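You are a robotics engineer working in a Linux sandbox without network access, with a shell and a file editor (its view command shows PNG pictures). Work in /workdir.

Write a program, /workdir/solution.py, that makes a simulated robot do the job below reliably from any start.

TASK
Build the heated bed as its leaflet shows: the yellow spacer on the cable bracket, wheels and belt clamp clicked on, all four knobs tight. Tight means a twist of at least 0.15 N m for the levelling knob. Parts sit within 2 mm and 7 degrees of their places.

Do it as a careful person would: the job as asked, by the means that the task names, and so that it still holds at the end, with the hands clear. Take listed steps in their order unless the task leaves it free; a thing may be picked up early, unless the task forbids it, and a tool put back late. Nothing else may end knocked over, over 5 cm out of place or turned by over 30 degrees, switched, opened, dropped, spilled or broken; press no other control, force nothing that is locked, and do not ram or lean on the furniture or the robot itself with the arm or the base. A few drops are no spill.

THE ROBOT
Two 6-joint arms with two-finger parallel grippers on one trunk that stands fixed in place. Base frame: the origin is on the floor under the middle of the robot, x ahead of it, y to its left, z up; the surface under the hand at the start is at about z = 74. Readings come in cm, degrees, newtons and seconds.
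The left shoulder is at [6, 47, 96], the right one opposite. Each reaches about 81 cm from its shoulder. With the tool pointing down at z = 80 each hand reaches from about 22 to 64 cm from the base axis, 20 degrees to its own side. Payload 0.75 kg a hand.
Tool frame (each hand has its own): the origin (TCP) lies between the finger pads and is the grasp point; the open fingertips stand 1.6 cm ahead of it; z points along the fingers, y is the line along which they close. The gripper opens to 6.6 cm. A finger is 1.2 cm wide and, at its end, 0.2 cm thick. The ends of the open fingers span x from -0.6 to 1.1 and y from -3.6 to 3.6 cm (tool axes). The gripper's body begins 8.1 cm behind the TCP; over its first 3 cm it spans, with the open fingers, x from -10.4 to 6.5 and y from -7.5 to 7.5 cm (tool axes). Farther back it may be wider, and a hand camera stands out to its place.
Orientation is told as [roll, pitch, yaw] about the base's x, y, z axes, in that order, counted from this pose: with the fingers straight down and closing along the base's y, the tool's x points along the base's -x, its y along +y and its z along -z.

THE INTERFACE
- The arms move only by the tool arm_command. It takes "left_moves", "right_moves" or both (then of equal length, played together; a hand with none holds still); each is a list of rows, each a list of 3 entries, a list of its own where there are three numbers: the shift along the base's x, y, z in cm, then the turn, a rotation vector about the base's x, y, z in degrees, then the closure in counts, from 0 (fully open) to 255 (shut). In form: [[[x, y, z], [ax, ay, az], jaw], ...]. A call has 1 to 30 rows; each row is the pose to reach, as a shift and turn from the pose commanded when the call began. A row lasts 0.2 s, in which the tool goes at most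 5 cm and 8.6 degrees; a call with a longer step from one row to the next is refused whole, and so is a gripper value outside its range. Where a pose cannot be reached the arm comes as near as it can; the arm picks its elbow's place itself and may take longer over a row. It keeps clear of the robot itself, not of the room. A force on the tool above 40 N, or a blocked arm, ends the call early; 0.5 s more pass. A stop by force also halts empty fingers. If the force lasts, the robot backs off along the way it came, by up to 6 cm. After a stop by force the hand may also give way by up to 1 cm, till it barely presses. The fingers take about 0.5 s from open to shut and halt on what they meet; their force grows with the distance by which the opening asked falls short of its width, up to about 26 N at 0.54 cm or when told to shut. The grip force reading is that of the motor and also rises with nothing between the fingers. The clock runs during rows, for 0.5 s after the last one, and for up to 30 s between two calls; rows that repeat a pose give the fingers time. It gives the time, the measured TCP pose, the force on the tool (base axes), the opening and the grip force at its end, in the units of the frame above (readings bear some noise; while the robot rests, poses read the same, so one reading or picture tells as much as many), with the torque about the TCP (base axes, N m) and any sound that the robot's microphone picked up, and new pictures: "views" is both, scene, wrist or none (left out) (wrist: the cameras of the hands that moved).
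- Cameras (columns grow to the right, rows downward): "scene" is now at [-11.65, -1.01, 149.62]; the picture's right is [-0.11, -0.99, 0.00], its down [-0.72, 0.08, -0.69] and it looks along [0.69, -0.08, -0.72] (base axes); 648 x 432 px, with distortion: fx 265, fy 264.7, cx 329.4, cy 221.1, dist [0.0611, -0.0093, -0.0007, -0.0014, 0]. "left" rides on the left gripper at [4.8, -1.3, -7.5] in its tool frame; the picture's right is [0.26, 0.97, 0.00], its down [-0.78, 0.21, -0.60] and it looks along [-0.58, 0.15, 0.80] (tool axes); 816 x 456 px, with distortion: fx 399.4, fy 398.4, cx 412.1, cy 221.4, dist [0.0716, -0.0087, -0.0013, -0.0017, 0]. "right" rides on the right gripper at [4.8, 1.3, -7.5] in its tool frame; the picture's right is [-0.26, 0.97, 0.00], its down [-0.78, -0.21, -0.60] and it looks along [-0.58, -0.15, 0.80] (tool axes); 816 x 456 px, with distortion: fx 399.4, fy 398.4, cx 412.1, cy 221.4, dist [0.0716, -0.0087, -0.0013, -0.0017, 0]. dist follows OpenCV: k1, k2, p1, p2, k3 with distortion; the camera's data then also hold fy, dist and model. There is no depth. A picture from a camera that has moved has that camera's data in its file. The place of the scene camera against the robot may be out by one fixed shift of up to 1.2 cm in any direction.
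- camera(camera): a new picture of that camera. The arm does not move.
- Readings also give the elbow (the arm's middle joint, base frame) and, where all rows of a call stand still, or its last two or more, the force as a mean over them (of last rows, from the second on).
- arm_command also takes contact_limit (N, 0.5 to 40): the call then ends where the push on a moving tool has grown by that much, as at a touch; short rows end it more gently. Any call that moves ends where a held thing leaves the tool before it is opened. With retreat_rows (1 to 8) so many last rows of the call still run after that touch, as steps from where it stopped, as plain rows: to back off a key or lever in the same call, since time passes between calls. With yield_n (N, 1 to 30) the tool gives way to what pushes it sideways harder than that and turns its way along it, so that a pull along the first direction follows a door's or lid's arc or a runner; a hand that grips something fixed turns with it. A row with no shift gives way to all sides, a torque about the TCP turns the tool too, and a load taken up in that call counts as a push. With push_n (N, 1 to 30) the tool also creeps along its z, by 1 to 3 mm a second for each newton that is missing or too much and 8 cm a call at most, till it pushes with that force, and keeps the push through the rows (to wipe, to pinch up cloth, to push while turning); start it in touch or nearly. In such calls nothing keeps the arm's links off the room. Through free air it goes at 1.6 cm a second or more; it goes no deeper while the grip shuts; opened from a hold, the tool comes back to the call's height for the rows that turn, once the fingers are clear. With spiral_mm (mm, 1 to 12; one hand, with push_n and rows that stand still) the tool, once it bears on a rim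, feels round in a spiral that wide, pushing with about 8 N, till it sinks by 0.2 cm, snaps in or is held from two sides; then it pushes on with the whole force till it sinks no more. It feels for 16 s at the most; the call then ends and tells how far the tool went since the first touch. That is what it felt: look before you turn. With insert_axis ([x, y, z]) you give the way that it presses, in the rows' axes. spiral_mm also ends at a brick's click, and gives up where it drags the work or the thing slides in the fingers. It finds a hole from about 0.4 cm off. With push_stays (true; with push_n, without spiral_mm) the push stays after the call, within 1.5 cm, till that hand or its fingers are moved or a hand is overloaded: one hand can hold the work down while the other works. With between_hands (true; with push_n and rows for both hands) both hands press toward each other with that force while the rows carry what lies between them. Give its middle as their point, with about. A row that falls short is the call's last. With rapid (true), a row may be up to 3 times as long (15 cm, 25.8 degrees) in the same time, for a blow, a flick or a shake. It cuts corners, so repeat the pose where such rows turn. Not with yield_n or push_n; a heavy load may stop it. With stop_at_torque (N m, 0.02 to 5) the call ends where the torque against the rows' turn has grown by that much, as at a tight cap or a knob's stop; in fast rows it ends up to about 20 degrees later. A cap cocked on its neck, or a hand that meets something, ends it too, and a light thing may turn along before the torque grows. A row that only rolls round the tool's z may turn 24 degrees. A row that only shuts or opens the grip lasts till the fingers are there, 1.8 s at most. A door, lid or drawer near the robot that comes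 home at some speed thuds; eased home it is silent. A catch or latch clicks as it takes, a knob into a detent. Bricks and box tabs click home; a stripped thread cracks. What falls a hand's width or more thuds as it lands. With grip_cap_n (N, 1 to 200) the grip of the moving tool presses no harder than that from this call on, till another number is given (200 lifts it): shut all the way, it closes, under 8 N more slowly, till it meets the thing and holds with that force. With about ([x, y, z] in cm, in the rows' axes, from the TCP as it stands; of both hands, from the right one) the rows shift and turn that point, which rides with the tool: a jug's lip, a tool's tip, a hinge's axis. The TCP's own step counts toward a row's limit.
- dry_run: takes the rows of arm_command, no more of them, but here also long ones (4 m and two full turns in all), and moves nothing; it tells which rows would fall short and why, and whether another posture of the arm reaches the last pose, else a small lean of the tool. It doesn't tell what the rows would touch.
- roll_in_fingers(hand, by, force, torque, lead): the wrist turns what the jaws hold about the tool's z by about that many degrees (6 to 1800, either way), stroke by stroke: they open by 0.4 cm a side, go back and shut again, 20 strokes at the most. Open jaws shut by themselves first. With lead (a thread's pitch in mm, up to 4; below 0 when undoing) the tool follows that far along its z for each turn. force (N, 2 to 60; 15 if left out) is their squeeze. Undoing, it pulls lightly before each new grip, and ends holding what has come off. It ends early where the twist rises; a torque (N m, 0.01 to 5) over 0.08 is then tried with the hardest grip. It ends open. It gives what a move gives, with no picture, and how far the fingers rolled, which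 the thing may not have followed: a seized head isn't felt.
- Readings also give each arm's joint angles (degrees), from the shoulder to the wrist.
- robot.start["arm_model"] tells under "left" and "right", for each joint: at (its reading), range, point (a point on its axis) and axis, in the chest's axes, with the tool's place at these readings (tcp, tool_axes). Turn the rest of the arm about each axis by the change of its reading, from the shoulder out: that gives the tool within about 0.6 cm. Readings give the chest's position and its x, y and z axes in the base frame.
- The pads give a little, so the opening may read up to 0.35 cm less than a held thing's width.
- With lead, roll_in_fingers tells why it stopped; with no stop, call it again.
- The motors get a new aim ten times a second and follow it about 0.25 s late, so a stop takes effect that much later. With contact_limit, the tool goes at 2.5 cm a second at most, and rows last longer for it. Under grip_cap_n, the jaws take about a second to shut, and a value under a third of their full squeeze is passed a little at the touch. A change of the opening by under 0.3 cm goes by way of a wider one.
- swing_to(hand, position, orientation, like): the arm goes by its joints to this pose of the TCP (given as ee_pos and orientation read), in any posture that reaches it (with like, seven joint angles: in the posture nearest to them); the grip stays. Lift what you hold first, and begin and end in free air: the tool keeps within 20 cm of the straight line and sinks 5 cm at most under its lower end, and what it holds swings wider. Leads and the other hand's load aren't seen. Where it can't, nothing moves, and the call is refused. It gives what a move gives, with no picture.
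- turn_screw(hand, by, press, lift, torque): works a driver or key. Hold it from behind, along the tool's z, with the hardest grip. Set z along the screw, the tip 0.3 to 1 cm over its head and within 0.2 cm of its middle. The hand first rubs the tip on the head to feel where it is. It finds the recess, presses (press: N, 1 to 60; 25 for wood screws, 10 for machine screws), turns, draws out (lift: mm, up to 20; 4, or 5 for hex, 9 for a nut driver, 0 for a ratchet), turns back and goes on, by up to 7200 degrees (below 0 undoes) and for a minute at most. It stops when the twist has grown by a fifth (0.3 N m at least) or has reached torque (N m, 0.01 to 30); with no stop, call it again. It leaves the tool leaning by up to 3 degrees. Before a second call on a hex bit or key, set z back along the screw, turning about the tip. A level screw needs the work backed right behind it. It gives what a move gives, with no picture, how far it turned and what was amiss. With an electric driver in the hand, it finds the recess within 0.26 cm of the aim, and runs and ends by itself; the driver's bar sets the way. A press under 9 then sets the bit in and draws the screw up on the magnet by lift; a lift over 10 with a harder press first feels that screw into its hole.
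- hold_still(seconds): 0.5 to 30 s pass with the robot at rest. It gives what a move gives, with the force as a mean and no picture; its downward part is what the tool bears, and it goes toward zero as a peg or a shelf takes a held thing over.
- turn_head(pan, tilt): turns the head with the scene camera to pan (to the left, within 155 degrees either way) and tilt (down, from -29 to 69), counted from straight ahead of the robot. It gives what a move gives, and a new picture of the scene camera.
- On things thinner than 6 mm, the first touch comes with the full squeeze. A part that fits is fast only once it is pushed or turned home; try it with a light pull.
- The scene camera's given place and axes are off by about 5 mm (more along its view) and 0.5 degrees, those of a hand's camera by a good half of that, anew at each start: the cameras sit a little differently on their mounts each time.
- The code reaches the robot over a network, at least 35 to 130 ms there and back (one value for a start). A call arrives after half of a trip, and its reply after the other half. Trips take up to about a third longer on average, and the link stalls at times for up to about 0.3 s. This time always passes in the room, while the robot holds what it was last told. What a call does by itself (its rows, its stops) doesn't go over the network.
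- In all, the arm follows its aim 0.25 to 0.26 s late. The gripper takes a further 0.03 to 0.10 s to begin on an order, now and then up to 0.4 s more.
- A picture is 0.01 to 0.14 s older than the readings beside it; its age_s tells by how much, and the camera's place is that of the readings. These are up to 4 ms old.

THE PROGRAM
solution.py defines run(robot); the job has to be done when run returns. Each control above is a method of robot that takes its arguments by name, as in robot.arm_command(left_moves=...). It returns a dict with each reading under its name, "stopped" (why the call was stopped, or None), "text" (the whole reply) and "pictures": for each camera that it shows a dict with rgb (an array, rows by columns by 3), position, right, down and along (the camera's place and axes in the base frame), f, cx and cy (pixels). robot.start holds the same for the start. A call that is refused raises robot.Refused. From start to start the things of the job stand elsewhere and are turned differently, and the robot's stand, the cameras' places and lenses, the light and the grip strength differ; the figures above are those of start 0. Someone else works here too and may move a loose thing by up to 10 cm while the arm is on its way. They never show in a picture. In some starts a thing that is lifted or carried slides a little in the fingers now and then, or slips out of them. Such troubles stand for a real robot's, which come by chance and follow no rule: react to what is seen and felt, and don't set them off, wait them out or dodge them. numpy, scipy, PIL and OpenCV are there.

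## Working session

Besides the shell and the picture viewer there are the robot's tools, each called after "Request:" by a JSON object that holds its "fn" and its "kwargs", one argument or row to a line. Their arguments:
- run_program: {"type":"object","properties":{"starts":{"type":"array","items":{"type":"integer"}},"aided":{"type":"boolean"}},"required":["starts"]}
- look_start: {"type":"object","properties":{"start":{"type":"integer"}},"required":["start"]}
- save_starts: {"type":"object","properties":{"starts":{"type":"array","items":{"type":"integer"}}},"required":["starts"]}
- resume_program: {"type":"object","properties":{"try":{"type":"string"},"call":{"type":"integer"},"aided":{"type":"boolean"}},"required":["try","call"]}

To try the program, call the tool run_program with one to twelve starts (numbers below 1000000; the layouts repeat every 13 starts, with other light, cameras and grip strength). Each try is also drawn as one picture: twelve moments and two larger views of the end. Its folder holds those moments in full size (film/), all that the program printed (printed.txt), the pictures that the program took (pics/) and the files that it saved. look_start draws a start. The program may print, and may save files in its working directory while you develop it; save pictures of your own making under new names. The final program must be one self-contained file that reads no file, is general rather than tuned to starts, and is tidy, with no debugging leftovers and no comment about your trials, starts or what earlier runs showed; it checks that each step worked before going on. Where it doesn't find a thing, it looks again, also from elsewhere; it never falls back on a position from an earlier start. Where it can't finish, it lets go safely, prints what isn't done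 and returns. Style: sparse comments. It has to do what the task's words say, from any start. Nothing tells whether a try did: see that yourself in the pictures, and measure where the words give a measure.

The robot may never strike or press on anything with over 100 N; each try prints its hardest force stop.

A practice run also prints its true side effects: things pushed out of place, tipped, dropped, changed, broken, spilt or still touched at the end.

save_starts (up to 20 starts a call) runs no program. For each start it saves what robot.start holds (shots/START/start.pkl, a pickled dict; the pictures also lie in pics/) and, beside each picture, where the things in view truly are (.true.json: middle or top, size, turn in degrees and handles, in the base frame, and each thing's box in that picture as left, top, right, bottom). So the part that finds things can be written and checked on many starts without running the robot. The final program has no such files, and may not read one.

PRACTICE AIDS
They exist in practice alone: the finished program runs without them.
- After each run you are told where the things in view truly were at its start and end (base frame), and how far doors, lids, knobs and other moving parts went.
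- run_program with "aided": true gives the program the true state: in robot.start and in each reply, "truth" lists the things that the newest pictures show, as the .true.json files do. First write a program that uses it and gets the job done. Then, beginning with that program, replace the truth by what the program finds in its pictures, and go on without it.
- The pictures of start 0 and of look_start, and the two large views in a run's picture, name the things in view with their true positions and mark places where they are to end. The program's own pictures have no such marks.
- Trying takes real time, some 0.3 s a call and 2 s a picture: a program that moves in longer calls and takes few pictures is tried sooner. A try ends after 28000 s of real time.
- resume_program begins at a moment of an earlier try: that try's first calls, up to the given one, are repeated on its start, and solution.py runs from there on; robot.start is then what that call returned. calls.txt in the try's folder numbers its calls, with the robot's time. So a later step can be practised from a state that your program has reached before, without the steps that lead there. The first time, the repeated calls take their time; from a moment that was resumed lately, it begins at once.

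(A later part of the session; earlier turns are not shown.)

Request:
{"fn": "run_program", "kwargs": {
  "starts": [86,87,88,89,90,91,92,93,94,95,96,97]
}}

```text
start 86: the program ran to its end; ended at 1876 s after 985 calls; force stops 0; side effects: none; picture: runs/035_start86/film.png
truly, at the start (base frame, cm): heated bed plate middle [44.0, 1.0, 75.8], turned -90.0 degrees; cable bracket middle [64.5, 30.6, 74.7], turned -28.0 degrees; short bed spacer middle [37.0, -33.3, 74.7], turned 147.0 degrees; tall bed spacer middle [43.2, -19.9, 74.9], turned -126.0 degrees; tall bed spacer middle [55.3, -24.0, 74.9], turned 125.0 degrees; tall bed spacer middle [50.6, -30.1, 74.9], turned 58.0 degrees; bed carriage middle [39.0, 29.7, 76.8], turned -159.0 degrees; rail wheel middle [56.2, -15.4, 74.5], turned -76.0 degrees; rail wheel middle [63.6, 4.7, 74.5], turned 14.0 degrees; rail wheel middle [51.0, -16.2, 74.5], turned -31.0 degrees; rail wheel middle [59.4, -7.8, 74.5], turned 67.0 degrees; belt clamp middle [64.2, -28.0, 74.7], turned 24.0 degrees; levelling knob middle [28.1, -11.3, 74.7], turned -84.0 degrees; levelling knob middle [42.7, -25.8, 74.7], turned -93.0 degrees; levelling knob middle [31.2, -23.1, 74.7], turned -114.0 degrees; levelling knob middle [28.8, -31.6, 74.7], turned 54.0 degrees
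truly, at the end (base frame, cm): heated bed plate middle [38.6, 2.4, 75.8], turned -101.0 degrees; cable bracket middle [50.2, 7.1, 75.0], turned -102.0 degrees; bed carriage middle [38.6, 2.4, 77.1], turned 78.0 degrees; rail wheel middle [43.1, 4.6, 77.7], turned 40.0 degrees; rail wheel middle [35.3, 6.2, 77.7], turned -105.0 degrees; rail wheel middle [41.9, -1.5, 77.7], turned -13.0 degrees; rail wheel middle [34.0, 0.1, 77.7], turned 85.0 degrees; belt clamp middle [38.6, 2.4, 77.2], turned 78.0 degrees; levelling knob middle [45.3, -7.7, 77.2], turned -136.0 degrees; levelling knob middle [32.0, 12.4, 77.2], turned -46.0 degrees; levelling knob middle [48.7, 9.0, 77.2], turned 94.0 degrees; levelling knob middle [28.6, -4.3, 77.2], turned 31.0 degrees; green lead middle [37.4, 49.0, 74.3]; white lead middle [37.4, 60.5, 74.3]; new hotend middle [15.8, -68.2, 76.4], turned -180.0 degrees; green plug middle [48.3, 51.4, 74.5], turned -90.0 degrees
Trouble: the left arm stopped: stopped in row 16 (left hand): the held thing left the tool; the commanded pose is now the measured one
The bed is built.

start 87: the program ran to its end; ended at 1573 s after 1218 calls; force stops 0; side effects: none; picture: runs/035_start87/film.png
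truly, at the start (base frame, cm): heated bed plate middle [39.0, -4.0, 75.8], turned -90.0 degrees; cable bracket middle [57.9, 15.4, 74.7], turned 124.0 degrees; short bed spacer middle [22.3, -37.9, 74.7], turned 143.0 degrees; tall bed spacer middle [60.4, -20.1, 74.9], turned 19.0 degrees; tall bed spacer middle [36.4, -29.5, 74.9], turned 8.0 degrees; tall bed spacer middle [55.3, -27.2, 74.9], turned 63.0 degrees; bed carriage middle [39.4, 24.1, 76.4], turned 83.0 degrees; rail wheel middle [58.9, -32.0, 74.5], turned -84.0 degrees; rail wheel middle [35.5, -20.4, 74.5], turned -138.0 degrees; rail wheel middle [55.7, -2.8, 74.5], turned 38.0 degrees; rail wheel middle [54.9, -8.3, 74.5], turned 57.0 degrees; belt clamp middle [52.7, -21.1, 74.7], turned -73.0 degrees; levelling knob middle [22.7, -14.8, 74.7], turned -172.0 degrees; levelling knob middle [44.5, -31.2, 74.7], turned -172.0 degrees; levelling knob middle [27.9, -31.4, 74.7], turned -50.0 degrees; levelling knob middle [43.3, -21.5, 74.7], turned 165.0 degrees
truly, at the end (base frame, cm): heated bed plate middle [37.1, -3.3, 75.8], turned -105.0 degrees; cable bracket middle [48.9, 0.8, 75.0], turned -105.0 degrees; bed carriage middle [37.1, -3.2, 77.1], turned 75.0 degrees; rail wheel middle [40.2, -7.3, 77.7], turned -80.0 degrees; rail wheel middle [41.8, -1.3, 77.7], turned -137.0 degrees; rail wheel middle [32.4, -5.2, 77.7], turned 40.0 degrees; rail wheel middle [34.0, 0.8, 77.7], turned 57.0 degrees; belt clamp middle [37.1, -3.2, 77.2], turned -105.0 degrees; levelling knob middle [26.7, -9.3, 77.2], turned -118.0 degrees; levelling knob middle [43.1, -13.7, 77.2], turned 164.0 degrees; levelling knob middle [31.1, 7.1, 77.2], turned -170.0 degrees; levelling knob middle [47.5,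 2.7, 77.2], turned 33.0 degrees; white lead middle [32.4, 55.5, 74.3]; green lead middle [32.4, 44.0, 74.3]; white plug middle [43.3, 53.1, 74.5], turned -90.0 degrees; green plug middle [43.3, 46.4, 74.5], turned -90.0 degrees
The bed is built.

start 88: the program ran to its end; ended at 1767 s after 880 calls; force stops 0; side effects: none; picture: runs/035_start88/film.png
truly, at the start (base frame, cm): heated bed plate middle [40.4, -4.1, 75.8], turned 86.0 degrees; cable bracket middle [62.3, 4.3, 74.7], turned -165.0 degrees; short bed spacer middle [57.2, -18.2, 74.7], turned -94.0 degrees; tall bed spacer middle [62.5, -12.1, 74.9], turned 103.0 degrees; tall bed spacer middle [29.7, -24.1, 74.9], turned 138.0 degrees; tall bed spacer middle [46.2, -38.2, 74.9], turned -36.0 degrees; bed carriage middle [52.6, 22.5, 76.0], turned 93.0 degrees; rail wheel middle [35.9, -25.6, 74.5], turned -14.0 degrees; rail wheel middle [47.2, -43.4, 74.5], turned -95.0 degrees; rail wheel middle [29.7, -39.2, 74.5], turned 159.0 degrees; rail wheel middle [50.5, -33.6, 74.5], turned -40.0 degrees; belt clamp middle [70.4, -35.7, 74.7], turned 129.0 degrees; levelling knob middle [45.1, -27.2, 74.7], turned -114.0 degrees; levelling knob middle [35.8, -35.2, 74.7], turned -71.0 degrees; levelling knob middle [63.5, -20.6, 74.7], turned 149.0 degrees; levelling knob middle [55.4, -40.9, 74.7], turned -97.0 degrees
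truly, at the end (base frame, cm): heated bed plate middle [37.0, -2.1, 75.8], turned 86.0 degrees; cable bracket middle [26.1, -8.3, 75.0], turned 86.0 degrees; bed carriage middle [37.0, -2.1, 77.1], turned 86.0 degrees; rail wheel middle [32.8, -4.9, 77.7], turned 13.0 degrees; rail wheel middle [33.2, 1.3, 77.7], turned -40.0 degrees; rail wheel middle [40.7, -5.5, 77.7], turned -161.0 degrees; rail wheel middle [41.2, 0.7, 77.7], turned 0.0 degrees; belt clamp middle [37.0, -2.1, 77.2], turned 86.0 degrees; levelling knob middle [29.2, 7.0, 77.2], turned 171.0 degrees; levelling knob middle [46.1, 5.8, 77.2], turned 175.0 degrees; levelling knob middle [28.0, -10.0, 77.2], turned -179.0 degrees; levelling knob middle [44.9, -11.2, 77.2], turned -95.0 degrees; white lead middle [37.4, 50.5, 74.3]; green lead middle [37.4, 39.0, 74.3]; white plug middle [48.3, 52.9, 74.5], turned -90.0 degrees; white plug middle [48.3, 48.1, 74.5], turned -90.0 degrees
Trouble: the bracket cannot be reached with this grip
The bed is built.

start 89: the program ran to its end; ended at 1618 s after 883 calls; force stops 0; side effects: none; picture: runs/035_start89/film.png
truly, at the start (base frame, cm): heated bed plate middle [44.0, -4.0, 75.8], turned -90.0 degrees; cable bracket middle [57.5, 16.9, 74.7], turned 57.0 degrees; short bed spacer middle [59.7, -33.7, 74.7], turned -74.0 degrees; tall bed spacer middle [52.9, -29.5, 74.9], turned -2.0 degrees; tall bed spacer middle [59.6, -5.6, 74.9], turned -145.0 degrees; tall bed spacer middle [27.3, -4.7, 74.9], turned 79.0 degrees; bed carriage middle [42.7, 25.3, 76.8], turned -14.0 degrees; rail wheel middle [46.4, -36.0, 74.5], turned -87.0 degrees; rail wheel middle [32.3, -36.2, 74.5], turned -165.0 degrees; rail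 wheel middle [62.0, -17.2, 74.5], turned 63.0 degrees; rail wheel middle [42.5, -22.2, 74.5], turned -20.0 degrees; belt clamp middle [63.3, -29.0, 74.7], turned 69.0 degrees; levelling knob middle [31.0, -27.2, 74.7], turned 96.0 degrees; levelling knob middle [25.0, -13.1, 74.7], turned 61.0 degrees; levelling knob middle [55.2, -21.6, 74.7], turned 16.0 degrees; levelling knob middle [39.0, -31.2, 74.7], turned -90.0 degrees
truly, at the end (base frame, cm): heated bed plate middle [38.8, 0.4, 75.8], turned -95.0 degrees; cable bracket middle [49.7, 6.4, 75.0], turned -95.0 degrees; bed carriage middle [38.7, 0.5, 77.1], turned -95.0 degrees; rail wheel middle [42.4, -3.0, 77.7], turned -125.0 degrees; rail wheel middle [34.5, -2.3, 77.7], turned -141.0 degrees; rail wheel middle [35.0, 3.9, 77.7], turned 87.0 degrees; rail wheel middle [43.0, 3.2, 77.7], turned 3.0 degrees; belt clamp middle [38.7, 0.5, 77.2], turned 85.0 degrees; levelling knob middle [29.6, -7.3, 77.2], turned 65.0 degrees; levelling knob middle [48.0, 8.1, 77.2], turned -85.0 degrees; levelling knob middle [46.5, -8.8, 77.2], turned -31.0 degrees; levelling knob middle [31.1, 9.6, 77.2], turned -16.0 degrees; white lead middle [37.4, 55.5, 74.3]; green lead middle [37.4, 44.0, 74.3]; white plug middle [48.3, 53.1, 74.5], turned -90.0 degrees; new hotend middle [15.8, -73.2, 76.4], turned -180.0 degrees
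The bed is built.

start 90: the program ran to its end; ended at 1703 s after 908 calls; force stops 0; side effects: none; picture: runs/035_start90/film.png
truly, at the start (base frame, cm): heated bed plate middle [44.0, 1.0, 75.8], turned -90.0 degrees; cable bracket middle [64.2, 5.3, 74.7], turned -167.0 degrees; short bed spacer middle [65.9, -28.7, 74.7], turned 9.0 degrees; tall bed spacer middle [57.5, -28.2, 74.9], turned 79.0 degrees; tall bed spacer middle [29.9, -29.0, 74.9], turned -164.0 degrees; tall bed spacer middle [36.8, -28.4, 74.9], turned -8.0 degrees; bed carriage middle [39.5, 28.9, 76.6], turned 85.0 degrees; rail wheel middle [64.2, 15.5, 74.5], turned -78.0 degrees; rail wheel middle [63.2, -12.3, 74.5], turned 47.0 degrees; rail wheel middle [65.8, -19.7, 74.5], turned 165.0 degrees; rail wheel middle [49.0, -16.9, 74.5], turned -58.0 degrees; belt clamp middle [53.0, -31.0, 74.7], turned -161.0 degrees; levelling knob middle [26.9, -11.7, 74.7], turned -164.0 degrees; levelling knob middle [27.2, 0.7, 74.7], turned -150.0 degrees; levelling knob middle [44.4, -24.9, 74.7], turned 63.0 degrees; levelling knob middle [42.9, -32.8, 74.7], turned -162.0 degrees
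truly, at the end (base frame, cm): heated bed plate middle [39.2, 2.3, 75.8], turned -103.0 degrees; cable bracket middle [51.0, 6.7, 75.0], turned -103.0 degrees; bed carriage middle [39.2, 2.4, 77.1], turned 77.0 degrees; rail wheel middle [43.8, 4.4, 77.7], turned -89.0 degrees; rail wheel middle [36.0, 6.3, 77.7], turned 79.0 degrees; rail wheel middle [34.6, 0.3, 77.7], turned -162.0 degrees; rail wheel middle [42.3, -1.6, 77.7], turned -56.0 degrees; belt clamp middle [39.2, 2.4, 77.2], turned 77.0 degrees; levelling knob middle [45.5, -7.9, 77.2], turned 131.0 degrees; levelling knob middle [49.4, 8.6, 77.2], turned 61.0 degrees; levelling knob middle [32.9, 12.6, 77.2], turned 95.0 degrees; levelling knob middle [28.9, -4.0, 77.2], turned 168.0 degrees; green lead middle [37.4, 49.0, 74.3]; white lead middle [37.4, 60.5, 74.3]; new hotend middle [15.8, -68.2, 76.4], turned -180.0 degrees; hotend rest middle [13.0, -67.5, 75.2], turned -180.0 degrees
The bed is built.

start 91: the program ran to its end; ended at 1522 s after 856 calls; force stops 0; side effects: none; picture: runs/035_start91/film.png
truly, at the start (base frame, cm): heated bed plate middle [36.0, 4.5, 75.8], turned -91.0 degrees; cable bracket middle [53.1, 14.9, 74.7], turned -87.0 degrees; short bed spacer middle [57.4, 9.3, 74.7], turned -109.0 degrees; tall bed spacer middle [60.5, -21.3, 74.9], turned -31.0 degrees; tall bed spacer middle [52.4, 4.3, 74.9], turned 23.0 degrees; tall bed spacer middle [47.5, -18.6, 74.9], turned -135.0 degrees; bed carriage middle [44.9, 32.7, 76.2], turned -95.0 degrees; rail wheel middle [43.4, -12.3, 74.5], turned -124.0 degrees; rail wheel middle [34.3, -12.8, 74.5], turned 86.0 degrees; rail wheel middle [49.9, -24.7, 74.5], turned -108.0 degrees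; rail wheel middle [43.2, -26.3, 74.5], turned -156.0 degrees; belt clamp middle [54.5, -28.5, 74.7], turned -38.0 degrees; levelling knob middle [26.0, -23.7, 74.7], turned -173.0 degrees; levelling knob middle [24.5, -33.2, 74.7], turned 155.0 degrees; levelling knob middle [60.3, -7.2, 74.7], turned 77.0 degrees; levelling knob middle [37.8, -37.1, 74.7], turned -100.0 degrees
truly, at the end (base frame, cm): heated bed plate middle [35.4, 4.7, 75.8], turned -94.0 degrees; cable bracket middle [46.3, 11.0, 75.0], turned -95.0 degrees; bed carriage middle [35.4, 4.7, 77.1], turned -94.0 degrees; rail wheel middle [31.7, 8.1, 77.7], turned -113.0 degrees; rail wheel middle [39.2, 1.3, 77.7], turned 96.0 degrees; rail wheel middle [39.6, 7.5, 77.7], turned 128.0 degrees; rail wheel middle [31.2, 1.9, 77.7], turned -129.0 degrees; belt clamp middle [35.4, 4.7, 77.2], turned -94.0 degrees; levelling knob middle [43.4, -4.3, 77.2], turned 142.0 degrees; levelling knob middle [44.5, 12.7, 77.2], turned 47.0 degrees; levelling knob middle [27.5, 13.8, 77.2], turned 107.0 degrees; levelling knob middle [26.4, -3.2, 77.2], turned -83.0 degrees; green lead middle [32.4, 49.0, 74.3]; white lead middle [32.4, 60.5, 74.3]; green plug middle [43.3, 51.4, 74.5], turned -90.0 degrees; green plug middle [43.3, 46.6, 74.5], turned -90.0 degrees
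Trouble: the yellow spacer is not where it was seen
The bed is built.

start 92: the program ran to its end; ended at 608 s after 283 calls; force stops 0; side effects: none; picture: runs/035_start92/film.png
truly, at the start (base frame, cm): heated bed plate middle [39.9, -0.9, 75.8], turned -92.0 degrees; cable bracket middle [59.4, 18.6, 74.7], turned -22.0 degrees; short bed spacer middle [62.6, -17.3, 74.7], turned -178.0 degrees; tall bed spacer middle [60.8, -12.6, 74.9], turned 35.0 degrees; tall bed spacer middle [49.2, -20.9, 74.9], turned -75.0 degrees; tall bed spacer middle [49.9, -28.2, 74.9], turned 167.0 degrees; bed carriage middle [41.4, 27.9, 76.4], turned 77.0 degrees; rail wheel middle [23.7, -4.6, 74.5], turned -8.0 degrees; rail wheel middle [41.2, -29.0, 74.5], turned 65.0 degrees; rail wheel middle [63.5, -23.9, 74.5], turned -21.0 degrees; rail wheel middle [45.6, -34.4, 74.5], turned 99.0 degrees; belt clamp middle [37.6, -22.2, 74.7], turned -159.0 degrees; levelling knob middle [23.8, -19.3, 74.7], turned -105.0 degrees; levelling knob middle [25.8, -28.9, 74.7], turned -66.0 degrees; levelling knob middle [34.4, -34.0, 74.7], turned -98.0 degrees; levelling knob middle [57.0, -25.6, 74.7], turned -58.0 degrees
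truly, at the end (base frame, cm): heated bed plate middle [39.8, -0.9, 75.8], turned -92.0 degrees; cable bracket middle [50.5, 5.7, 75.0], turned -93.0 degrees; short bed spacer middle [48.6, 7.3, 75.3], turned -168.0 degrees; tall bed spacer middle [31.0, -9.1, 75.2], turned 67.0 degrees; tall bed spacer middle [48.0, -9.6, 75.2], turned -62.0 degrees; tall bed spacer middle [31.6, 7.8, 75.2], turned -164.0 degrees; bed carriage middle [39.5, -0.4, 78.6], turned -93.0 degrees; rail wheel middle [23.7, -4.6, 74.5], turned -8.0 degrees; rail wheel middle [41.2, -29.0, 74.5], turned 65.0 degrees; rail wheel middle [63.5, -23.9, 74.5], turned -21.0 degrees; rail wheel middle [45.6, -34.4, 74.5], turned 99.0 degrees; belt clamp middle [37.6, -22.2, 74.7], turned -159.0 degrees; levelling knob middle [23.8, -19.3, 74.7], turned -105.0 degrees; levelling knob middle [25.8, -28.9, 74.7], turned -66.0 degrees; levelling knob middle [34.4, -34.0, 74.7], turned -98.0 degrees; levelling knob middle [57.0, -25.6, 74.7], turned -58.0 degrees
Trouble: the yellow spacer is not where it was seen
Trouble: the left arm stopped: stopped in row 8 (left hand): the held thing left the tool; the commanded pose is now the measured one
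Trouble: the plate is not where it was seen
Trouble: the plate is not where it was seen
Trouble: the plate is not where it was seen
Trouble: the plate is not where it was seen
Trouble: the plate is not where it was seen
Trouble: the plate is not where it was seen
Trouble: the plate is not where it was seen
Not done: the carriage, wheel 1, wheel 2, wheel 3, wheel 4, the belt clamp, knob 1, knob 2, knob 3, knob 4

start 93: the program ran to its end; ended at 1687 s after 861 calls; force stops 0; side effects: none; picture: runs/035_start93/film.png
truly, at the start (base frame, cm): heated bed plate middle [42.4, 3.1, 75.8], turned -97.0 degrees; cable bracket middle [60.1, 13.2, 74.7], turned -170.0 degrees; short bed spacer middle [35.5, -25.7, 74.7], turned 27.0 degrees; tall bed spacer middle [61.5, -21.0, 74.9], turned 123.0 degrees; tall bed spacer middle [48.7, -15.7, 74.9], turned -102.0 degrees; tall bed spacer middle [62.2, -15.5, 74.9], turned 62.0 degrees; bed carriage middle [45.9, 28.8, 75.0], turned -178.0 degrees; rail wheel middle [57.0, -19.4, 74.5], turned 29.0 degrees; rail wheel middle [25.2, -22.7, 74.5], turned 127.0 degrees; rail wheel middle [60.1, -9.7, 74.5], turned 78.0 degrees; rail wheel middle [49.6, -32.3, 74.5], turned -29.0 degrees; belt clamp middle [59.6, 4.4, 74.7], turned -49.0 degrees; levelling knob middle [36.6, -32.6, 74.7], turned 60.0 degrees; levelling knob middle [41.0, -17.1, 74.7], turned 95.0 degrees; levelling knob middle [48.9, -23.0, 74.7], turned 60.0 degrees; levelling knob middle [71.0, -23.2, 74.7], turned 169.0 degrees
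truly, at the end (base frame, cm): heated bed plate middle [37.8, 1.2, 75.8], turned -102.0 degrees; cable bracket middle [49.4, 5.9, 75.0], turned -102.0 degrees; bed carriage middle [37.7, 1.3, 77.1], turned 78.0 degrees; rail wheel middle [42.3, 3.5, 77.7], turned 47.0 degrees; rail wheel middle [41.0, -2.6, 77.7], turned 117.0 degrees; rail wheel middle [34.4, 5.1, 77.7], turned 141.0 degrees; rail wheel middle [33.2, -1.0, 77.7], turned 20.0 degrees; belt clamp middle [37.7, 1.3, 77.2], turned -102.0 degrees; levelling knob middle [27.7, -5.4, 77.2], turned 56.0 degrees; levelling knob middle [47.8, 7.8, 77.2], turned -52.0 degrees; levelling knob middle [44.3, -8.9, 77.2], turned -10.0 degrees; levelling knob middle [31.2, 11.3, 77.2], turned -139.0 degrees; green lead middle [37.4, 49.0, 74.3]; white lead middle [37.4, 60.5, 74.3]; new hotend middle [15.8, -68.2, 76.4], turned -180.0 degrees; hotend rest middle [13.0, -67.5, 75.2], turned 180.0 degrees
Trouble: the belt clamp is not where it was seen
The bed is built.

start 94: the program ran to its end; ended at 1859 s after 910 calls; force stops 0; side effects: none; picture: runs/035_start94/film.png
truly, at the start (base frame, cm): heated bed plate middle [45.4, 5.2, 75.8], turned -83.0 degrees; cable bracket middle [54.0, 30.9, 74.7], turned 91.0 degrees; short bed spacer middle [55.6, -35.4, 74.7], turned 107.0 degrees; tall bed spacer middle [56.9, -23.8, 74.9], turned -48.0 degrees; tall bed spacer middle [39.8, -33.4, 74.9], turned -142.0 degrees; tall bed spacer middle [62.0, 0.7, 74.9], turned 118.0 degrees; bed carriage middle [40.8, 34.3, 76.5], turned 120.0 degrees; rail wheel middle [67.4, -21.2, 74.5], turned -56.0 degrees; rail wheel middle [50.9, -31.3, 74.5], turned -98.0 degrees; rail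 wheel middle [62.9, -18.9, 74.5], turned 169.0 degrees; rail wheel middle [27.3, -14.6, 74.5], turned 165.0 degrees; belt clamp middle [52.0, -25.5, 74.7], turned 51.0 degrees; levelling knob middle [49.3, -17.1, 74.7], turned 146.0 degrees; levelling knob middle [27.4, -31.4, 74.7], turned 168.0 degrees; levelling knob middle [45.2, -25.9, 74.7], turned 102.0 degrees; levelling knob middle [36.2, -26.5, 74.7], turned -103.0 degrees
truly, at the end (base frame, cm): heated bed plate middle [38.4, 1.3, 75.8], turned -92.0 degrees; cable bracket middle [49.1, 7.8, 75.0], turned -93.0 degrees; bed carriage middle [38.4, 1.3, 77.1], turned 88.0 degrees; rail wheel middle [34.5, 4.5, 77.7], turned -14.0 degrees; rail wheel middle [42.3, -2.0, 77.7], turned -67.0 degrees; rail wheel middle [34.3, -1.7, 77.7], turned 77.0 degrees; rail wheel middle [42.5, 4.2, 77.7], turned 151.0 degrees; belt clamp middle [38.4, 1.3, 77.2], turned 87.0 degrees; levelling knob middle [30.2, 10.1, 77.2], turned 20.0 degrees; levelling knob middle [47.2, 9.4, 77.2], turned 43.0 degrees; levelling knob middle [29.6, -6.9, 77.2], turned 69.0 degrees; levelling knob middle [46.6, -7.5, 77.2], turned -157.0 degrees; green lead middle [37.5, 49.0, 74.3]; white lead middle [37.4, 60.5, 74.3]; new hotend middle [15.8, -68.2, 76.4], turned -180.0 degrees; green plug middle [48.3, 51.4, 74.5], turned -90.0 degrees
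Trouble: the orange spacer is not where it was seen
The bed is built.

start 95: the program ran to its end; ended at 1698 s after 873 calls; force stops 0; side effects: none; picture: runs/035_start95/film.png
truly, at the start (base frame, cm): heated bed plate middle [40.0, 5.0, 75.8], turned -87.0 degrees; cable bracket middle [57.8, 25.9, 74.7], turned -100.0 degrees; short bed spacer middle [59.3, -18.8, 74.7], turned -122.0 degrees; tall bed spacer middle [57.1, -0.1, 74.9], turned -177.0 degrees; tall bed spacer middle [60.6, -24.1, 74.9], turned 1.0 degrees; tall bed spacer middle [31.3, -30.8, 74.9], turned 91.0 degrees; bed carriage middle [51.8, 29.9, 75.9], turned 96.0 degrees; rail wheel middle [51.5, -26.4, 74.5], turned -92.0 degrees; rail wheel middle [30.4, -26.1, 74.5], turned 99.0 degrees; rail wheel middle [30.2, -17.8, 74.5], turned 9.0 degrees; rail wheel middle [32.2, -11.8, 74.5], turned -177.0 degrees; belt clamp middle [36.4, -31.0, 74.7], turned 96.0 degrees; levelling knob middle [59.9, -12.7, 74.7], turned 52.0 degrees; levelling knob middle [41.7, -21.9, 74.7], turned 46.0 degrees; levelling knob middle [46.4, -13.5, 74.7], turned -65.0 degrees; levelling knob middle [44.3, -30.2, 74.7], turned 67.0 degrees
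truly, at the end (base frame, cm): heated bed plate middle [38.6, 1.0, 75.8], turned -93.0 degrees; cable bracket middle [49.4, 7.3, 75.0], turned -93.0 degrees; bed carriage middle [38.6, 1.0, 77.1], turned 87.0 degrees; rail wheel middle [42.8, 3.8, 77.7], turned -66.0 degrees; rail wheel middle [42.4, -2.3, 77.7], turned 109.0 degrees; rail wheel middle [34.4, -1.9, 77.7], turned 21.0 degrees; rail wheel middle [34.8, 4.3, 77.7], turned 164.0 degrees; belt clamp middle [38.6, 1.0, 77.2], turned -93.0 degrees; levelling knob middle [30.7, 9.9, 77.2], turned 107.0 degrees; levelling knob middle [47.6, 8.9, 77.2], turned -75.0 degrees; levelling knob middle [46.6, -8.0, 77.2], turned -102.0 degrees; levelling knob middle [29.7, -7.0, 77.2], turned 65.0 degrees; green lead middle [37.4, 49.0, 74.3]; white lead middle [37.4, 60.5, 74.3]; new hotend middle [15.8, -68.2, 76.4], turned -180.0 degrees; hotend rest middle [13.0, -67.5, 75.2], turned 180.0 degrees
The bed is built.

start 96: the program ran to its end; ended at 1625 s after 819 calls; force stops 0; side effects: none; picture: runs/035_start96/film.png
truly, at the start (base frame, cm): heated bed plate middle [38.3, 0.8, 75.8], turned -171.0 degrees; cable bracket middle [62.1, 22.4, 74.7], turned 107.0 degrees; short bed spacer middle [61.7, -14.6, 74.7], turned -88.0 degrees; tall bed spacer middle [62.2, -11.0, 74.9], turned -180.0 degrees; tall bed spacer middle [33.6, -16.7, 74.9], turned 140.0 degrees; tall bed spacer middle [52.4, -31.6, 74.9], turned -112.0 degrees; bed carriage middle [43.8, 29.8, 76.7], turned 115.0 degrees; rail wheel middle [61.9, 6.3, 74.5], turned 65.0 degrees; rail wheel middle [42.3, -33.7, 74.5], turned 127.0 degrees; rail wheel middle [45.4, -17.3, 74.5], turned 143.0 degrees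; rail wheel middle [46.6, -23.9, 74.5], turned 13.0 degrees; belt clamp middle [37.0, -38.7, 74.7], turned 48.0 degrees; levelling knob middle [56.9, -4.9, 74.7], turned -121.0 degrees; levelling knob middle [29.5, -33.0, 74.7], turned -118.0 degrees; levelling knob middle [55.9, -20.0, 74.7], turned -70.0 degrees; levelling knob middle [35.0, -21.9, 74.7], turned 179.0 degrees
truly, at the end (base frame, cm): heated bed plate middle [37.4, 0.9, 75.8], turned -179.0 degrees; cable bracket middle [44.6, -9.3, 75.0], turned -179.0 degrees; tall bed spacer middle [28.7, 9.3, 75.2], turned -179.0 degrees; bed carriage middle [37.4, 0.9, 77.1], turned -179.0 degrees; rail wheel middle [34.3, 4.9, 77.7], turned 36.0 degrees; rail wheel middle [34.3, -3.1, 77.7], turned 156.0 degrees; rail wheel middle [40.5, 5.0, 77.7], turned 155.0 degrees; rail wheel middle [40.5, -3.0, 77.7], turned 29.0 degrees; belt clamp middle [37.4, 0.9, 77.2], turned -180.0 degrees; levelling knob middle [28.8, 9.3, 77.2], turned -116.0 degrees; levelling knob middle [29.0, -7.7, 77.2], turned -122.0 degrees; levelling knob middle [45.8, 9.6, 77.2], turned -151.0 degrees; levelling knob middle [46.0, -7.4, 77.2], turned 107.0 degrees; white lead middle [37.4, 55.5, 74.3]; green lead middle [37.4, 44.0, 74.3]; white plug middle [48.3, 53.1, 74.5], turned -90.0 degrees
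The bed is built.

start 97: the program ran to its end; ended at 1579 s after 804 calls; force stops 0; side effects: none; picture: runs/035_start97/film.png
truly, at the start (base frame, cm): heated bed plate middle [44.0, 1.0, 75.8], turned -90.0 degrees; cable bracket middle [60.2, 23.2, 74.7], turned -141.0 degrees; short bed spacer middle [39.6, -28.9, 74.7], turned 141.0 degrees; tall bed spacer middle [33.3, -28.2, 74.9], turned 142.0 degrees; tall bed spacer middle [44.4, -25.9, 74.9], turned 87.0 degrees; tall bed spacer middle [28.7, -27.0, 74.9], turned 10.0 degrees; bed carriage middle [39.4, 30.4, 76.5], turned -136.0 degrees; rail wheel middle [58.1, -25.4, 74.5], turned 156.0 degrees; rail wheel middle [59.7, -20.8, 74.5], turned -33.0 degrees; rail wheel middle [27.3, -5.8, 74.5], turned 72.0 degrees; rail wheel middle [46.4, -14.5, 74.5], turned 108.0 degrees; belt clamp middle [62.4, 15.5, 74.7], turned -73.0 degrees; levelling knob middle [30.5, -19.0, 74.7], turned -102.0 degrees; levelling knob middle [39.9, -18.0, 74.7], turned 55.0 degrees; levelling knob middle [27.2, 5.5, 74.7], turned -129.0 degrees; levelling knob middle [60.9, -10.1, 74.7], turned 148.0 degrees
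truly, at the end (base frame, cm): heated bed plate middle [39.3, 1.6, 75.8], turned -104.0 degrees; cable bracket middle [51.1, 5.9, 75.0], turned -104.0 degrees; bed carriage middle [39.3, 1.6, 77.1], turned 76.0 degrees; rail wheel middle [34.7, -0.4, 77.7], turned 126.0 degrees; rail wheel middle [36.1, 5.6, 77.7], turned 28.0 degrees; rail wheel middle [42.5, -2.3, 77.7], turned 56.0 degrees; rail wheel middle [43.9, 3.7, 77.7], turned -25.0 degrees; belt clamp middle [39.3, 1.6, 77.2], turned -104.0 degrees; levelling knob middle [29.1, -4.6, 77.2], turned -148.0 degrees; levelling knob middle [45.6, -8.7, 77.2], turned 10.0 degrees; levelling knob middle [49.6, 7.9, 77.2], turned 152.0 degrees; levelling knob middle [33.1, 11.9, 77.2], turned 38.0 degrees; green lead middle [37.4, 49.0, 74.3]; white lead middle [37.4, 60.5, 74.3]; new hotend middle [15.8, -68.2, 76.4], turned -180.0 degrees; hotend rest middle [13.0, -67.5, 75.2], turned 180.0 degrees
The bed is built.
```

```bash
cd /workdir; ls runs/035_start92 runs/035_start92/pics | tail -60 | tr '\n' ' '; tail -62 runs/035_start92/calls.txt | tr '\n' ';'
```

```text
207_right.json 207_right.png 209_right.json 209_right.png 217_right.json 217_right.png 222_right.json 222_right.png 230_right.json 230_right.png 232_right.json 232_right.png 238_right.json 238_right.png 245_right.json 245_right.png 247_right.json 247_right.png 255_right.json 255_right.png 258_right.json 258_right.png 266_right.json 266_right.png 269_left.json 269_left.png 271_left.json 271_left.png 279_left.json 279_left.png 281_left.json 281_left.png 288_scene.json 288_scene.png 290_right.json 290_right.png 293_scene.json 293_scene.png 295_right.json 295_right.png 298_scene.json 298_scene.png 300_right.json 300_right.png 303_scene.json 303_scene.png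 305_right.json 305_right.png 308_scene.json 308_scene.png 310_right.json 310_right.png 313_scene.json 313_scene.png 315_right.json 315_right.png 318_scene.json 318_scene.png 320_right.json 320_right.png 222 458.2 s arm_command;223 459.6 s arm_command;224 461.9 s arm_command;225 463.1 s arm_command;226 464.1 s arm_command;227 464.2 s camera;228 469.8 s arm_command;229 473.6 s arm_command;230 473.7 s camera;231 475.5 s arm_command;232 475.6 s camera;233 479.3 s arm_command;234 482.3 s arm_command;235 483.8 s arm_command;236 485.1 s arm_command;237 491.4 s arm_command;238 494.8 s arm_command;239 494.9 s camera;240 496.7 s arm_command;241 496.8 s camera;242 498.7 s arm_command;243 501.7 s arm_command;244 503.9 s arm_command;245 505.3 s arm_command;246 506.5 s arm_command;247 511.7 s arm_command;248 512.9 s turn_head;249 518.6 s arm_command;250 518.7 s camera;251 520.9 s arm_command;252 525.3 s arm_command;253 526.4 s turn_head;254 532.0 s arm_command;255 532.1 s camera;256 534.2 s arm_command;257 538.6 s arm_command;258 539.7 s turn_head;259 545.3 s arm_command;260 545.4 s camera;261 547.6 s arm_command;262 552.0 s arm_command;263 553.2 s turn_head;264 559.0 s arm_command;265 559.1 s camera;266 561.3 s arm_command;267 565.7 s arm_command;268 566.8 s turn_head;269 572.5 s arm_command;270 572.6 s camera;271 574.7 s arm_command;272 579.1 s arm_command;273 580.3 s turn_head;274 586.0 s arm_command;275 586.1 s camera;276 588.2 s arm_command;277 592.7 s arm_command;278 593.8 s turn_head;279 599.5 s arm_command;280 599.8 s camera;281 602.0 s arm_command;282 606.4 s arm_command;283 607.6 s arm_command;
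```

View /workdir/runs/035_start92/film.png

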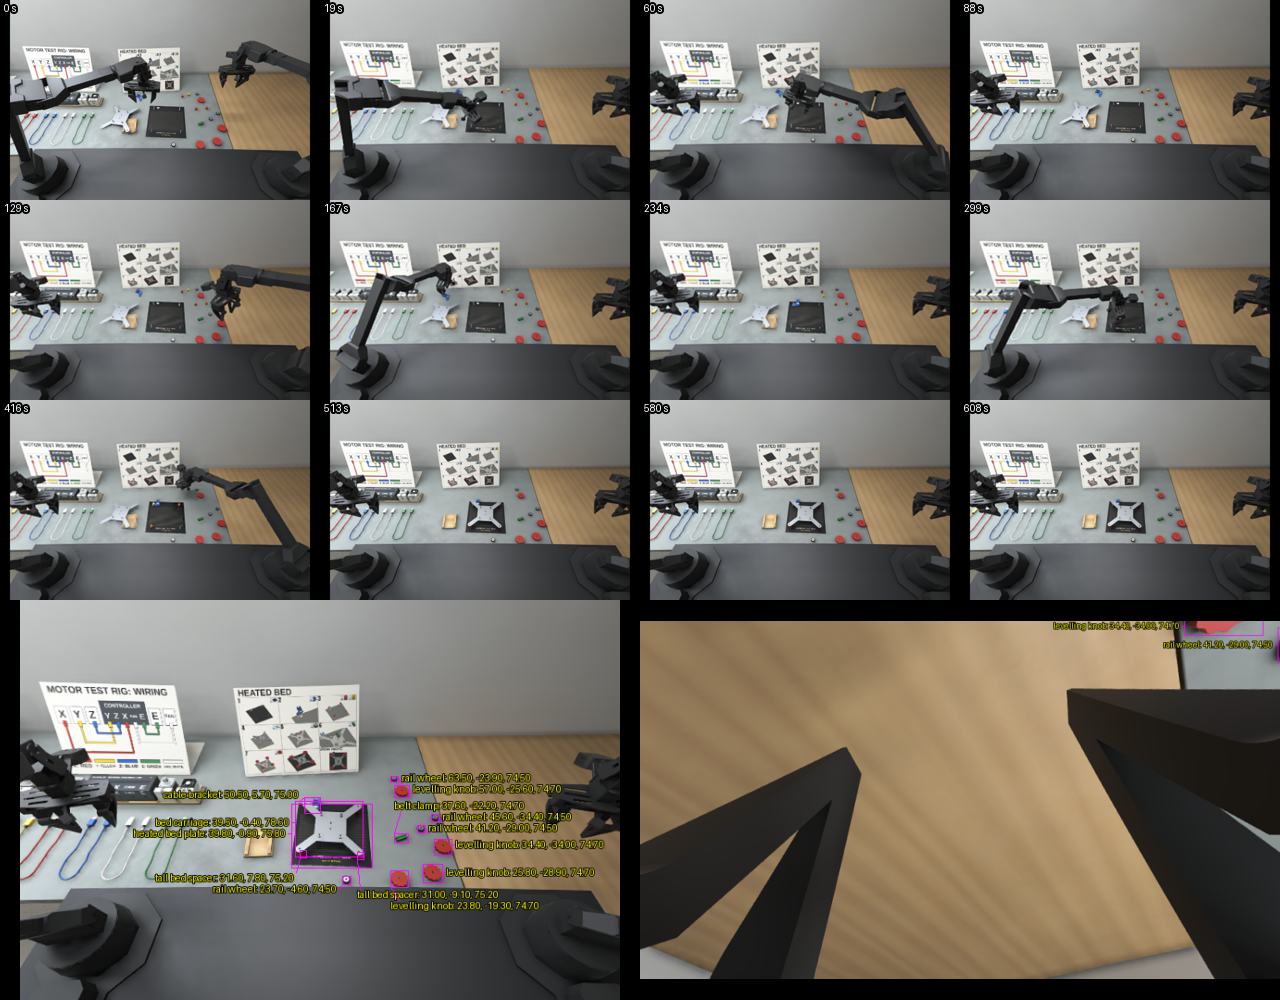

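```bash
cd /workdir/dev; sed -n 1,26p dv.py; grep -n "def plate_shape" -A22 ../src/s3_parts.py; sed -n 1,22p ../src/s3_parts.py; cat ../src/s6_calib.py; sed -n 120,220p ../src/s4_vision.py; cat ../runs/035_start92/pics/290_right.json | head -c 900
```

```text
"dev helpers: loads src/*.py into this namespace"
import glob,pickle,json,sys,os,time
for _f in sorted(glob.glob('/workdir/src/s*.py')): exec(compile(open(_f).read(),_f,'exec'))
from mont import mont
def say(*a): pass
np.set_printoptions(suppress=True,precision=3,linewidth=180)
def rpy2R(a): return Rotation.from_euler('xyz',a,degrees=True).as_matrix()@TOOL_DOWN
def pics_of(run):
    run=run if run.startswith('/') else glob.glob(f'/workdir/runs/{run}')[0]
    out=[];last={}
    for i,e in enumerate(pickle.load(open(run+'/log.pkl','rb'))):
        last={**last,**e['r']};e['r']=last
        for c,p in e['pics'].items():
            f=f'{run}/p{i:03d}_{c}.png'
            if not os.path.exists(f): continue
            d=dict(i=i,cam=c,file=f,meta=p,r=e['r'],e=e)
            if c!='scene' and c+'_ee_pos' in e['r']:
                d['side']=1 if c=='right' else -1;d['tool']=pose(e['r'][c+'_ee_pos'],rpy2R(e['r'][c+'_orientation']));d['width']=e['r'][c+'_width']
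            out.append(d)
    return out
def picture(d): return dict(d['meta'],rgb=cv2.imread(d['file'])[:,:,::-1].copy())
def truth(start):
    seen={}
    for c in ['scene','left','right']:
        for t in json.load(open(f'/workdir/shots/{start}/pics/000_{c}.true.json'))['things']: seen[(t['name'],tuple(t['centre']))]=t
    return list(seen.values())
13:def plate_shape():
14-    """Its y axis points to the edge with the connector, which stands beside the first screw."""
15-    shape = Shape()
16-    shape.slab(rectangle(-PLATE_HALF, PLATE_HALF, -PLATE_HALF, PLATE_HALF), PLATE_TOP, 64)
17-    for screw in SCREWS:
18-        shape.rod(screw, 0.195, PLATE_TOP + 0.1, SCREW_TOP - 0.1, 12)
19-    connector = rectangle(-6.6, -5.0, 9.12, 10.12)
20-    shape.box(connector, PLATE_TOP, 0.92, 4, fine=True)
21-    shape.block(connector, 0.92, 1.12)
22-    lanes = np.linspace(7.084, -7.042, 25)
23-    for k, y in enumerate(lanes):
24-        for sign in (1, -1):
25-            shape.line((-9.8, y - 0.15 * sign, PLATE_TOP), (9.8, y - 0.15 * sign, PLATE_TOP), 12,
26-                       light=sign, fine=True)
27-        if k < 24:
28-            end = (-1) ** k
29-            shape.line((10.5 * end, lanes[k + 1], PLATE_TOP), (10.5 * end, y, PLATE_TOP), 3, light=end, fine=True)
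30-            shape.line((10.2 * end, lanes[k + 1], PLATE_TOP), (10.2 * end, y, PLATE_TOP), 1, light=-end, fine=True)
31-    return shape
32-
33-
34-def carriage_shape():
35-    """The two pins stand on its y axis."""


# ---------------------------------------------------------------- the kit and the gripper

PLATE_HALF, PLATE_TOP, DECK, SCREW_TOP = 11.75, 0.3, 2.1, 3.6
SCREWS = np.array([(-8.5, 8.5), (8.5, 8.5), (8.5, -8.5), (-8.5, -8.5)])
STUDS = np.array([(-3.1, 4.0), (3.1, 4.0), (3.1, -4.0), (-3.1, -4.0)])
CARRIAGE_TOP, STUD_SHOULDER, STUD_TOP, PIN_TOP = 0.4, 1.1, 2.1, 1.1
FINGERTIP, PAD_MIDDLE, OPEN = 1.6, 0.35, 6.6
WOOD, REST_TOP = (33, 0.35), 1.8


def plate_shape():
    """Its y axis points to the edge with the connector, which stands beside the first screw."""
    shape = Shape()
    shape.slab(rectangle(-PLATE_HALF, PLATE_HALF, -PLATE_HALF, PLATE_HALF), PLATE_TOP, 64)
    for screw in SCREWS:
        shape.rod(screw, 0.195, PLATE_TOP + 0.1, SCREW_TOP - 0.1, 12)
    connector = rectangle(-6.6, -5.0, 9.12, 10.12)
    shape.box(connector, PLATE_TOP, 0.92, 4, fine=True)
    shape.block(connector, 0.92, 1.12)
    lanes = np.linspace(7.084, -7.042, 25)


# ---------------------------------------------------------------- calibration

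CALIBRATION_SPREAD = np.r_[1.5, 0.4, 0.4, 3, 3, 3, [0.4] * 3, [0.4] * 3, 0.3, 0.3, 0.15]


def plate_in_scene(view):
    starts = [flat(x, y, TABLE, yaw) for x in (30, 42, 54) for y in (-12, 0, 12) for yaw in range(0, 90, 6)]
    found = sweep(view, PLATE, starts, grid(8.5, 0.7), 2.0, most=64)
    return fit(view, PLATE, found[0][1], belief([3, 3, 0.5], [0.5, 0.5, 10]), spans=(5, 4, 4)) if found else Fit(None)


def by_connector(view, T):
    """The plate's pose turned by quarters until the white connector is in its place, or None."""
    top = [(x, y, 0.95) for x in np.linspace(-6.35, -5.25, 6) for y in (9.35, 9.62, 9.9)]
    beside = [(x, y, PLATE_TOP) for x in (-4.0, -3.4, -2.8) for y in (9.0, 10.2)]
    for yaw in range(0, 360, 90):
        P = T @ flat(0, 0, 0, yaw)
        points = apply(P, top + beside)
        light = sample(view.lab[..., 0], view.project(points)[None])[0]
        contrast = np.percentile(light[:len(top)], 30) - np.median(light[len(top):])
        if view.shows(points).all() and contrast > 16:
            return P
    return None


def fit_plate(view, tool, guess, spread):
    """The plate near the guess, seen from a hand whose wrist may be off by the spread, in degrees."""
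    wrist = tool @ pose((0, 0, -HAND))
    tilts = grid(spread, 2.0, np.eye(2))
    starts = [wrist @ pose(R=turn([*tilt, roll])) @ inv(wrist) @ guess
              for tilt in tilts for roll in np.linspace(-0.8, 0.8, 3 + 2 * (spread > 4)) * spread]
    prior, best = belief(1 + spread / 4, 1 + spread / 2), Fit(guess)
    for _, T in sweep(view, PLATE, starts, grid(1.6, 0.32), 3.0, most=80)[:8]:
        found = fit(view, PLATE, T, prior, guess, (8, 5, 4, 3, 2, 2, 1.5))
        best = max(best, found, key=lambda item: item.match)
        if best.match > 0.6:
            break
    return best


def solve_calibration(arms, sights, plate):
    """Joint offsets, camera mounts and base shifts that bring all sights of the plate together."""
    def residuals(x):
        T = nudged(plate, np.r_[x[0], x[1], 0, 0, 0, x[2]])
        errors = [x[:3] / 3]
        for k, arm in enumerate(arms):
            arm.calibrate(x[3 + 15 * k:18 + 15 * k])
            errors.append(arm.calibration / CALIBRATION_SPREAD)
        for arm, q, seen, weight in sights:
            errors.append(weight @ difference(inv(arm.tool_at(q) @ arm.mount) @ T, seen))
        return np.concatenate(errors)

    start = np.concatenate([np.zeros(3)] + [arm.calibration for arm in arms])
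    x = least_squares(residuals, start, loss="soft_l1", f_scale=1.5, max_nfev=25).x
    errors = norm(residuals(x)[len(x):].reshape(-1, 6), axis=1)
    return nudged(plate, np.r_[x[0], x[1], 0, 0, 0, x[2]]), errors


def sight_of(arm, view, found):
    spread = inv(found.information + belief(2, 5)) + np.diag(np.square([0.02] * 3 + [0.08] * 3))
    frame = np.kron(np.eye(2), view.camera[:3, :3].T)
    weight = np.linalg.cholesky(inv(frame @ spread @ frame.T)).T
    return arm, arm.motors(), inv(view.camera) @ found.T, weight
    height = np.where(light == 0, norm(change, axis=-1), np.maximum(change[..., 0] * light, 0))
    return height ** 2 / (height ** 2 + 4.0 ** 2), height


def edge_peaks(view, pixels, normals, light, span):
    """Offsets along each normal at which the picture has an edge, and how clear each one is."""
    steps = np.arange(-span - 1, span + 1.01, 0.5)
    line = pixels[:, None] + steps[None, :, None] * normals[:, None]
    side = normals[:, None, ::-1] * [1, -1]
    profile = sum(sample(view.lab, line + k * side) for k in (-1.5, 0, 1.5)) / 3
    clear, height = strength(3.0 * (profile[:, 2:] - profile[:, :-2]), light[:, None])
    before, here, after = height[:, :-2], height[:, 1:-1], height[:, 2:]
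    peak = (here > before) & (here >= after) & (here > 1.2)
    offsets = steps[2:-2] + 0.25 * (before - after) / np.minimum(before - 2 * here + after, -1e-6) * peak
    return offsets, peak * clear[:, 1:-1] * np.sqrt(here / np.maximum(height.max(axis=1, keepdims=True), 1e-6))


def nearest_peak(offsets, clear, expected, width):
    score = clear * np.exp(-0.5 * ((offsets - expected[:, None]) / width) ** 2)
    best = score.argmax(axis=1)
    rows = np.arange(len(best))
    return offsets[rows, best], score[rows, best]


def pixel_rates(view, points, normals, pivot):
    """Pixels moved along the normals per cm of shift and per degree of turn about the pivot."""
    p = view.local(points)
    n = normals * view.K[[0, 1], [0, 1]] / p[:, 2:]
    push = np.c_[n, -(n * p[:, :2]).sum(axis=1) / p[:, 2]] @ view.camera[:3, :3].T
    return np.c_[push, np.radians(np.cross(points - pivot, push))]


def belief(shift, angle, axes=None):
    """Information matrix of a pose known to within these spreads along and about the axes."""
    frame = np.kron(np.eye(2), np.eye(3) if axes is None else axes)
    spread = np.r_[np.broadcast_to(shift, 3), np.broadcast_to(angle, 3)]
    return frame @ np.diag(spread ** -2.0) @ frame.T


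class Fit:
    """A fitted pose, the share of the visible edges that match, and what the picture adds to the prior."""

    def __init__(self, T, match=0.0, count=0, information=np.zeros((6, 6))):
        self.T, self.match, self.count, self.information = T, match, count, information


def fit(view, shape, T, prior, mean=None, spans=(6, 3, 2, 2), others=()):
    """Moves the shape from T until its edges lie on those of the picture."""
    mean = T if mean is None else mean
    for span in spans:
        _, points, pixels, normals, light = edges_in(view, shape, T, others, fine=span <= 3)
        if len(points) < 8:
            return Fit(T)
        offsets, clear = edge_peaks(view, pixels, normals, light, span + 1)
        rates = pixel_rates(view, points, normals, T[:3, 3])
        away, delta = difference(T, mean), np.zeros(6)
        for width in span * np.array([0.8, 0.6, 0.5, 0.4, 0.4]):
            found, weight = nearest_peak(offsets, clear, rates @ delta, width)
            scale = 1 / (0.15 * span) ** 2 / (1 + weight.sum() / 12)
            information = scale * (rates.T * weight) @ rates
            delta = np.linalg.solve(information + prior, scale * (rates.T * weight) @ found - prior @ away)
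        T = nudged(T, delta)
    return Fit(T, float(weight.mean()), len(points), information)


def sweep(view, shape, starts, shifts, blur, others=(), fine=False, most=160):
    """Scores every start pose under every shift; returns (score, pose) of each start's best, best first."""
    slope, best = view.slope(blur), []
    for T in starts:
        _, points, _, normals, light = edges_in(view, shape, T, others, fine)
        if len(points) < 8:
            continue
        some = np.linspace(0, len(points) - 1, min(most, len(points))).astype(int)
        pixels = view.project(points[some][None] + shifts[:, None])
        inside = view.within(pixels)
        u, v = np.moveaxis(np.rint(pixels).astype(int), -1, 0) * inside
        g, n = slope[v, u], normals[some].astype(np.float32)
        across = g[:, :, 0] * n[:, :1] + g[:, :, 1] * n[:, 1:]
        along = norm(g[:, :, 0] * n[:, 1:] - g[:, :, 1] * n[:, :1], axis=-1)
        height = np.maximum(strength(across, light[some])[1] - along, 0)
        score = (inside * height / (height + 10.0)).mean(axis=1)
        best.append((float(score.max()), shifted(T, shifts[score.argmax()])))
    return sorted(best, key=lambda item: -item[0])


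def grid(radius, step, axes=np.eye(3)[:2]):
    ticks = np.arange(-int(radius / step), int(radius / step) + 1) * step
    flat_grid = np.array(list(itertools.product(ticks, ticks)))
    return flat_grid[norm(flat_grid, axis=1) <= radius + 1e-6] @ axes


def search(view, shape, starts, shifts, blur, prior, mean=None, others=()):
    """The best fit from the first start pose or from the best place of a sweep."""
    rough = view.tinted(shape)
    swept = [T for _, T in sweep(rough, shape, starts, shifts, blur, others)[:1]]
    tries = [(starts[0], (3, 2, 2))] + [(T, (2.5 * blur + 3, 4, 3, 2, 2)) for T in starts[:1] + swept]
    best = max((fit(rough, shape, T, prior, mean, spans, others) for T, spans in tries), key=lambda found: found.match)
    if rough is not view and best.count:
        sharp = fit(view, shape, best.T, prior, mean, (2, 1.5, 1.5), others)
        best = Fit(sharp.T, min(sharp.match, 1.7 * best.match), sharp.count)
    return best
{"position": [32.42, -5.78, 101.78], "right": [-0.6073, 0.7935, -0.0396], "down": [0.7102, 0.5646, 0.4206], "along": [0.3562, 0.2273, -0.9064], "f": 399.4, "cx": 412.1, "cy": 221.4, "fy": 398.4, "dist": [0.0716, -0.0087, -0.0013, -0.0017, 0], "model": "radial", "age_s": 0.12}
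```

View /workdir/runs/035_start92/pics/290_right.png

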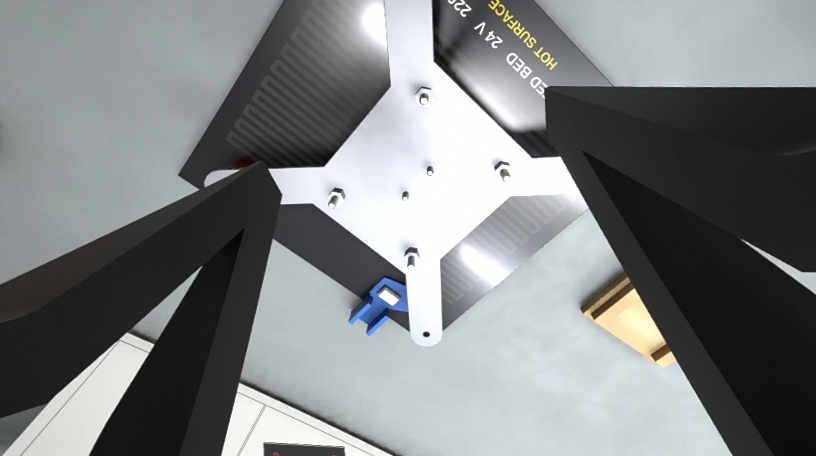

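Request:
{"fn": "save_starts", "kwargs": {
  "starts": [92]
}}

```text
shots/92: start.pkl, pics/000_scene.true.json, pics/000_right.true.json, pics/000_left.true.json
```

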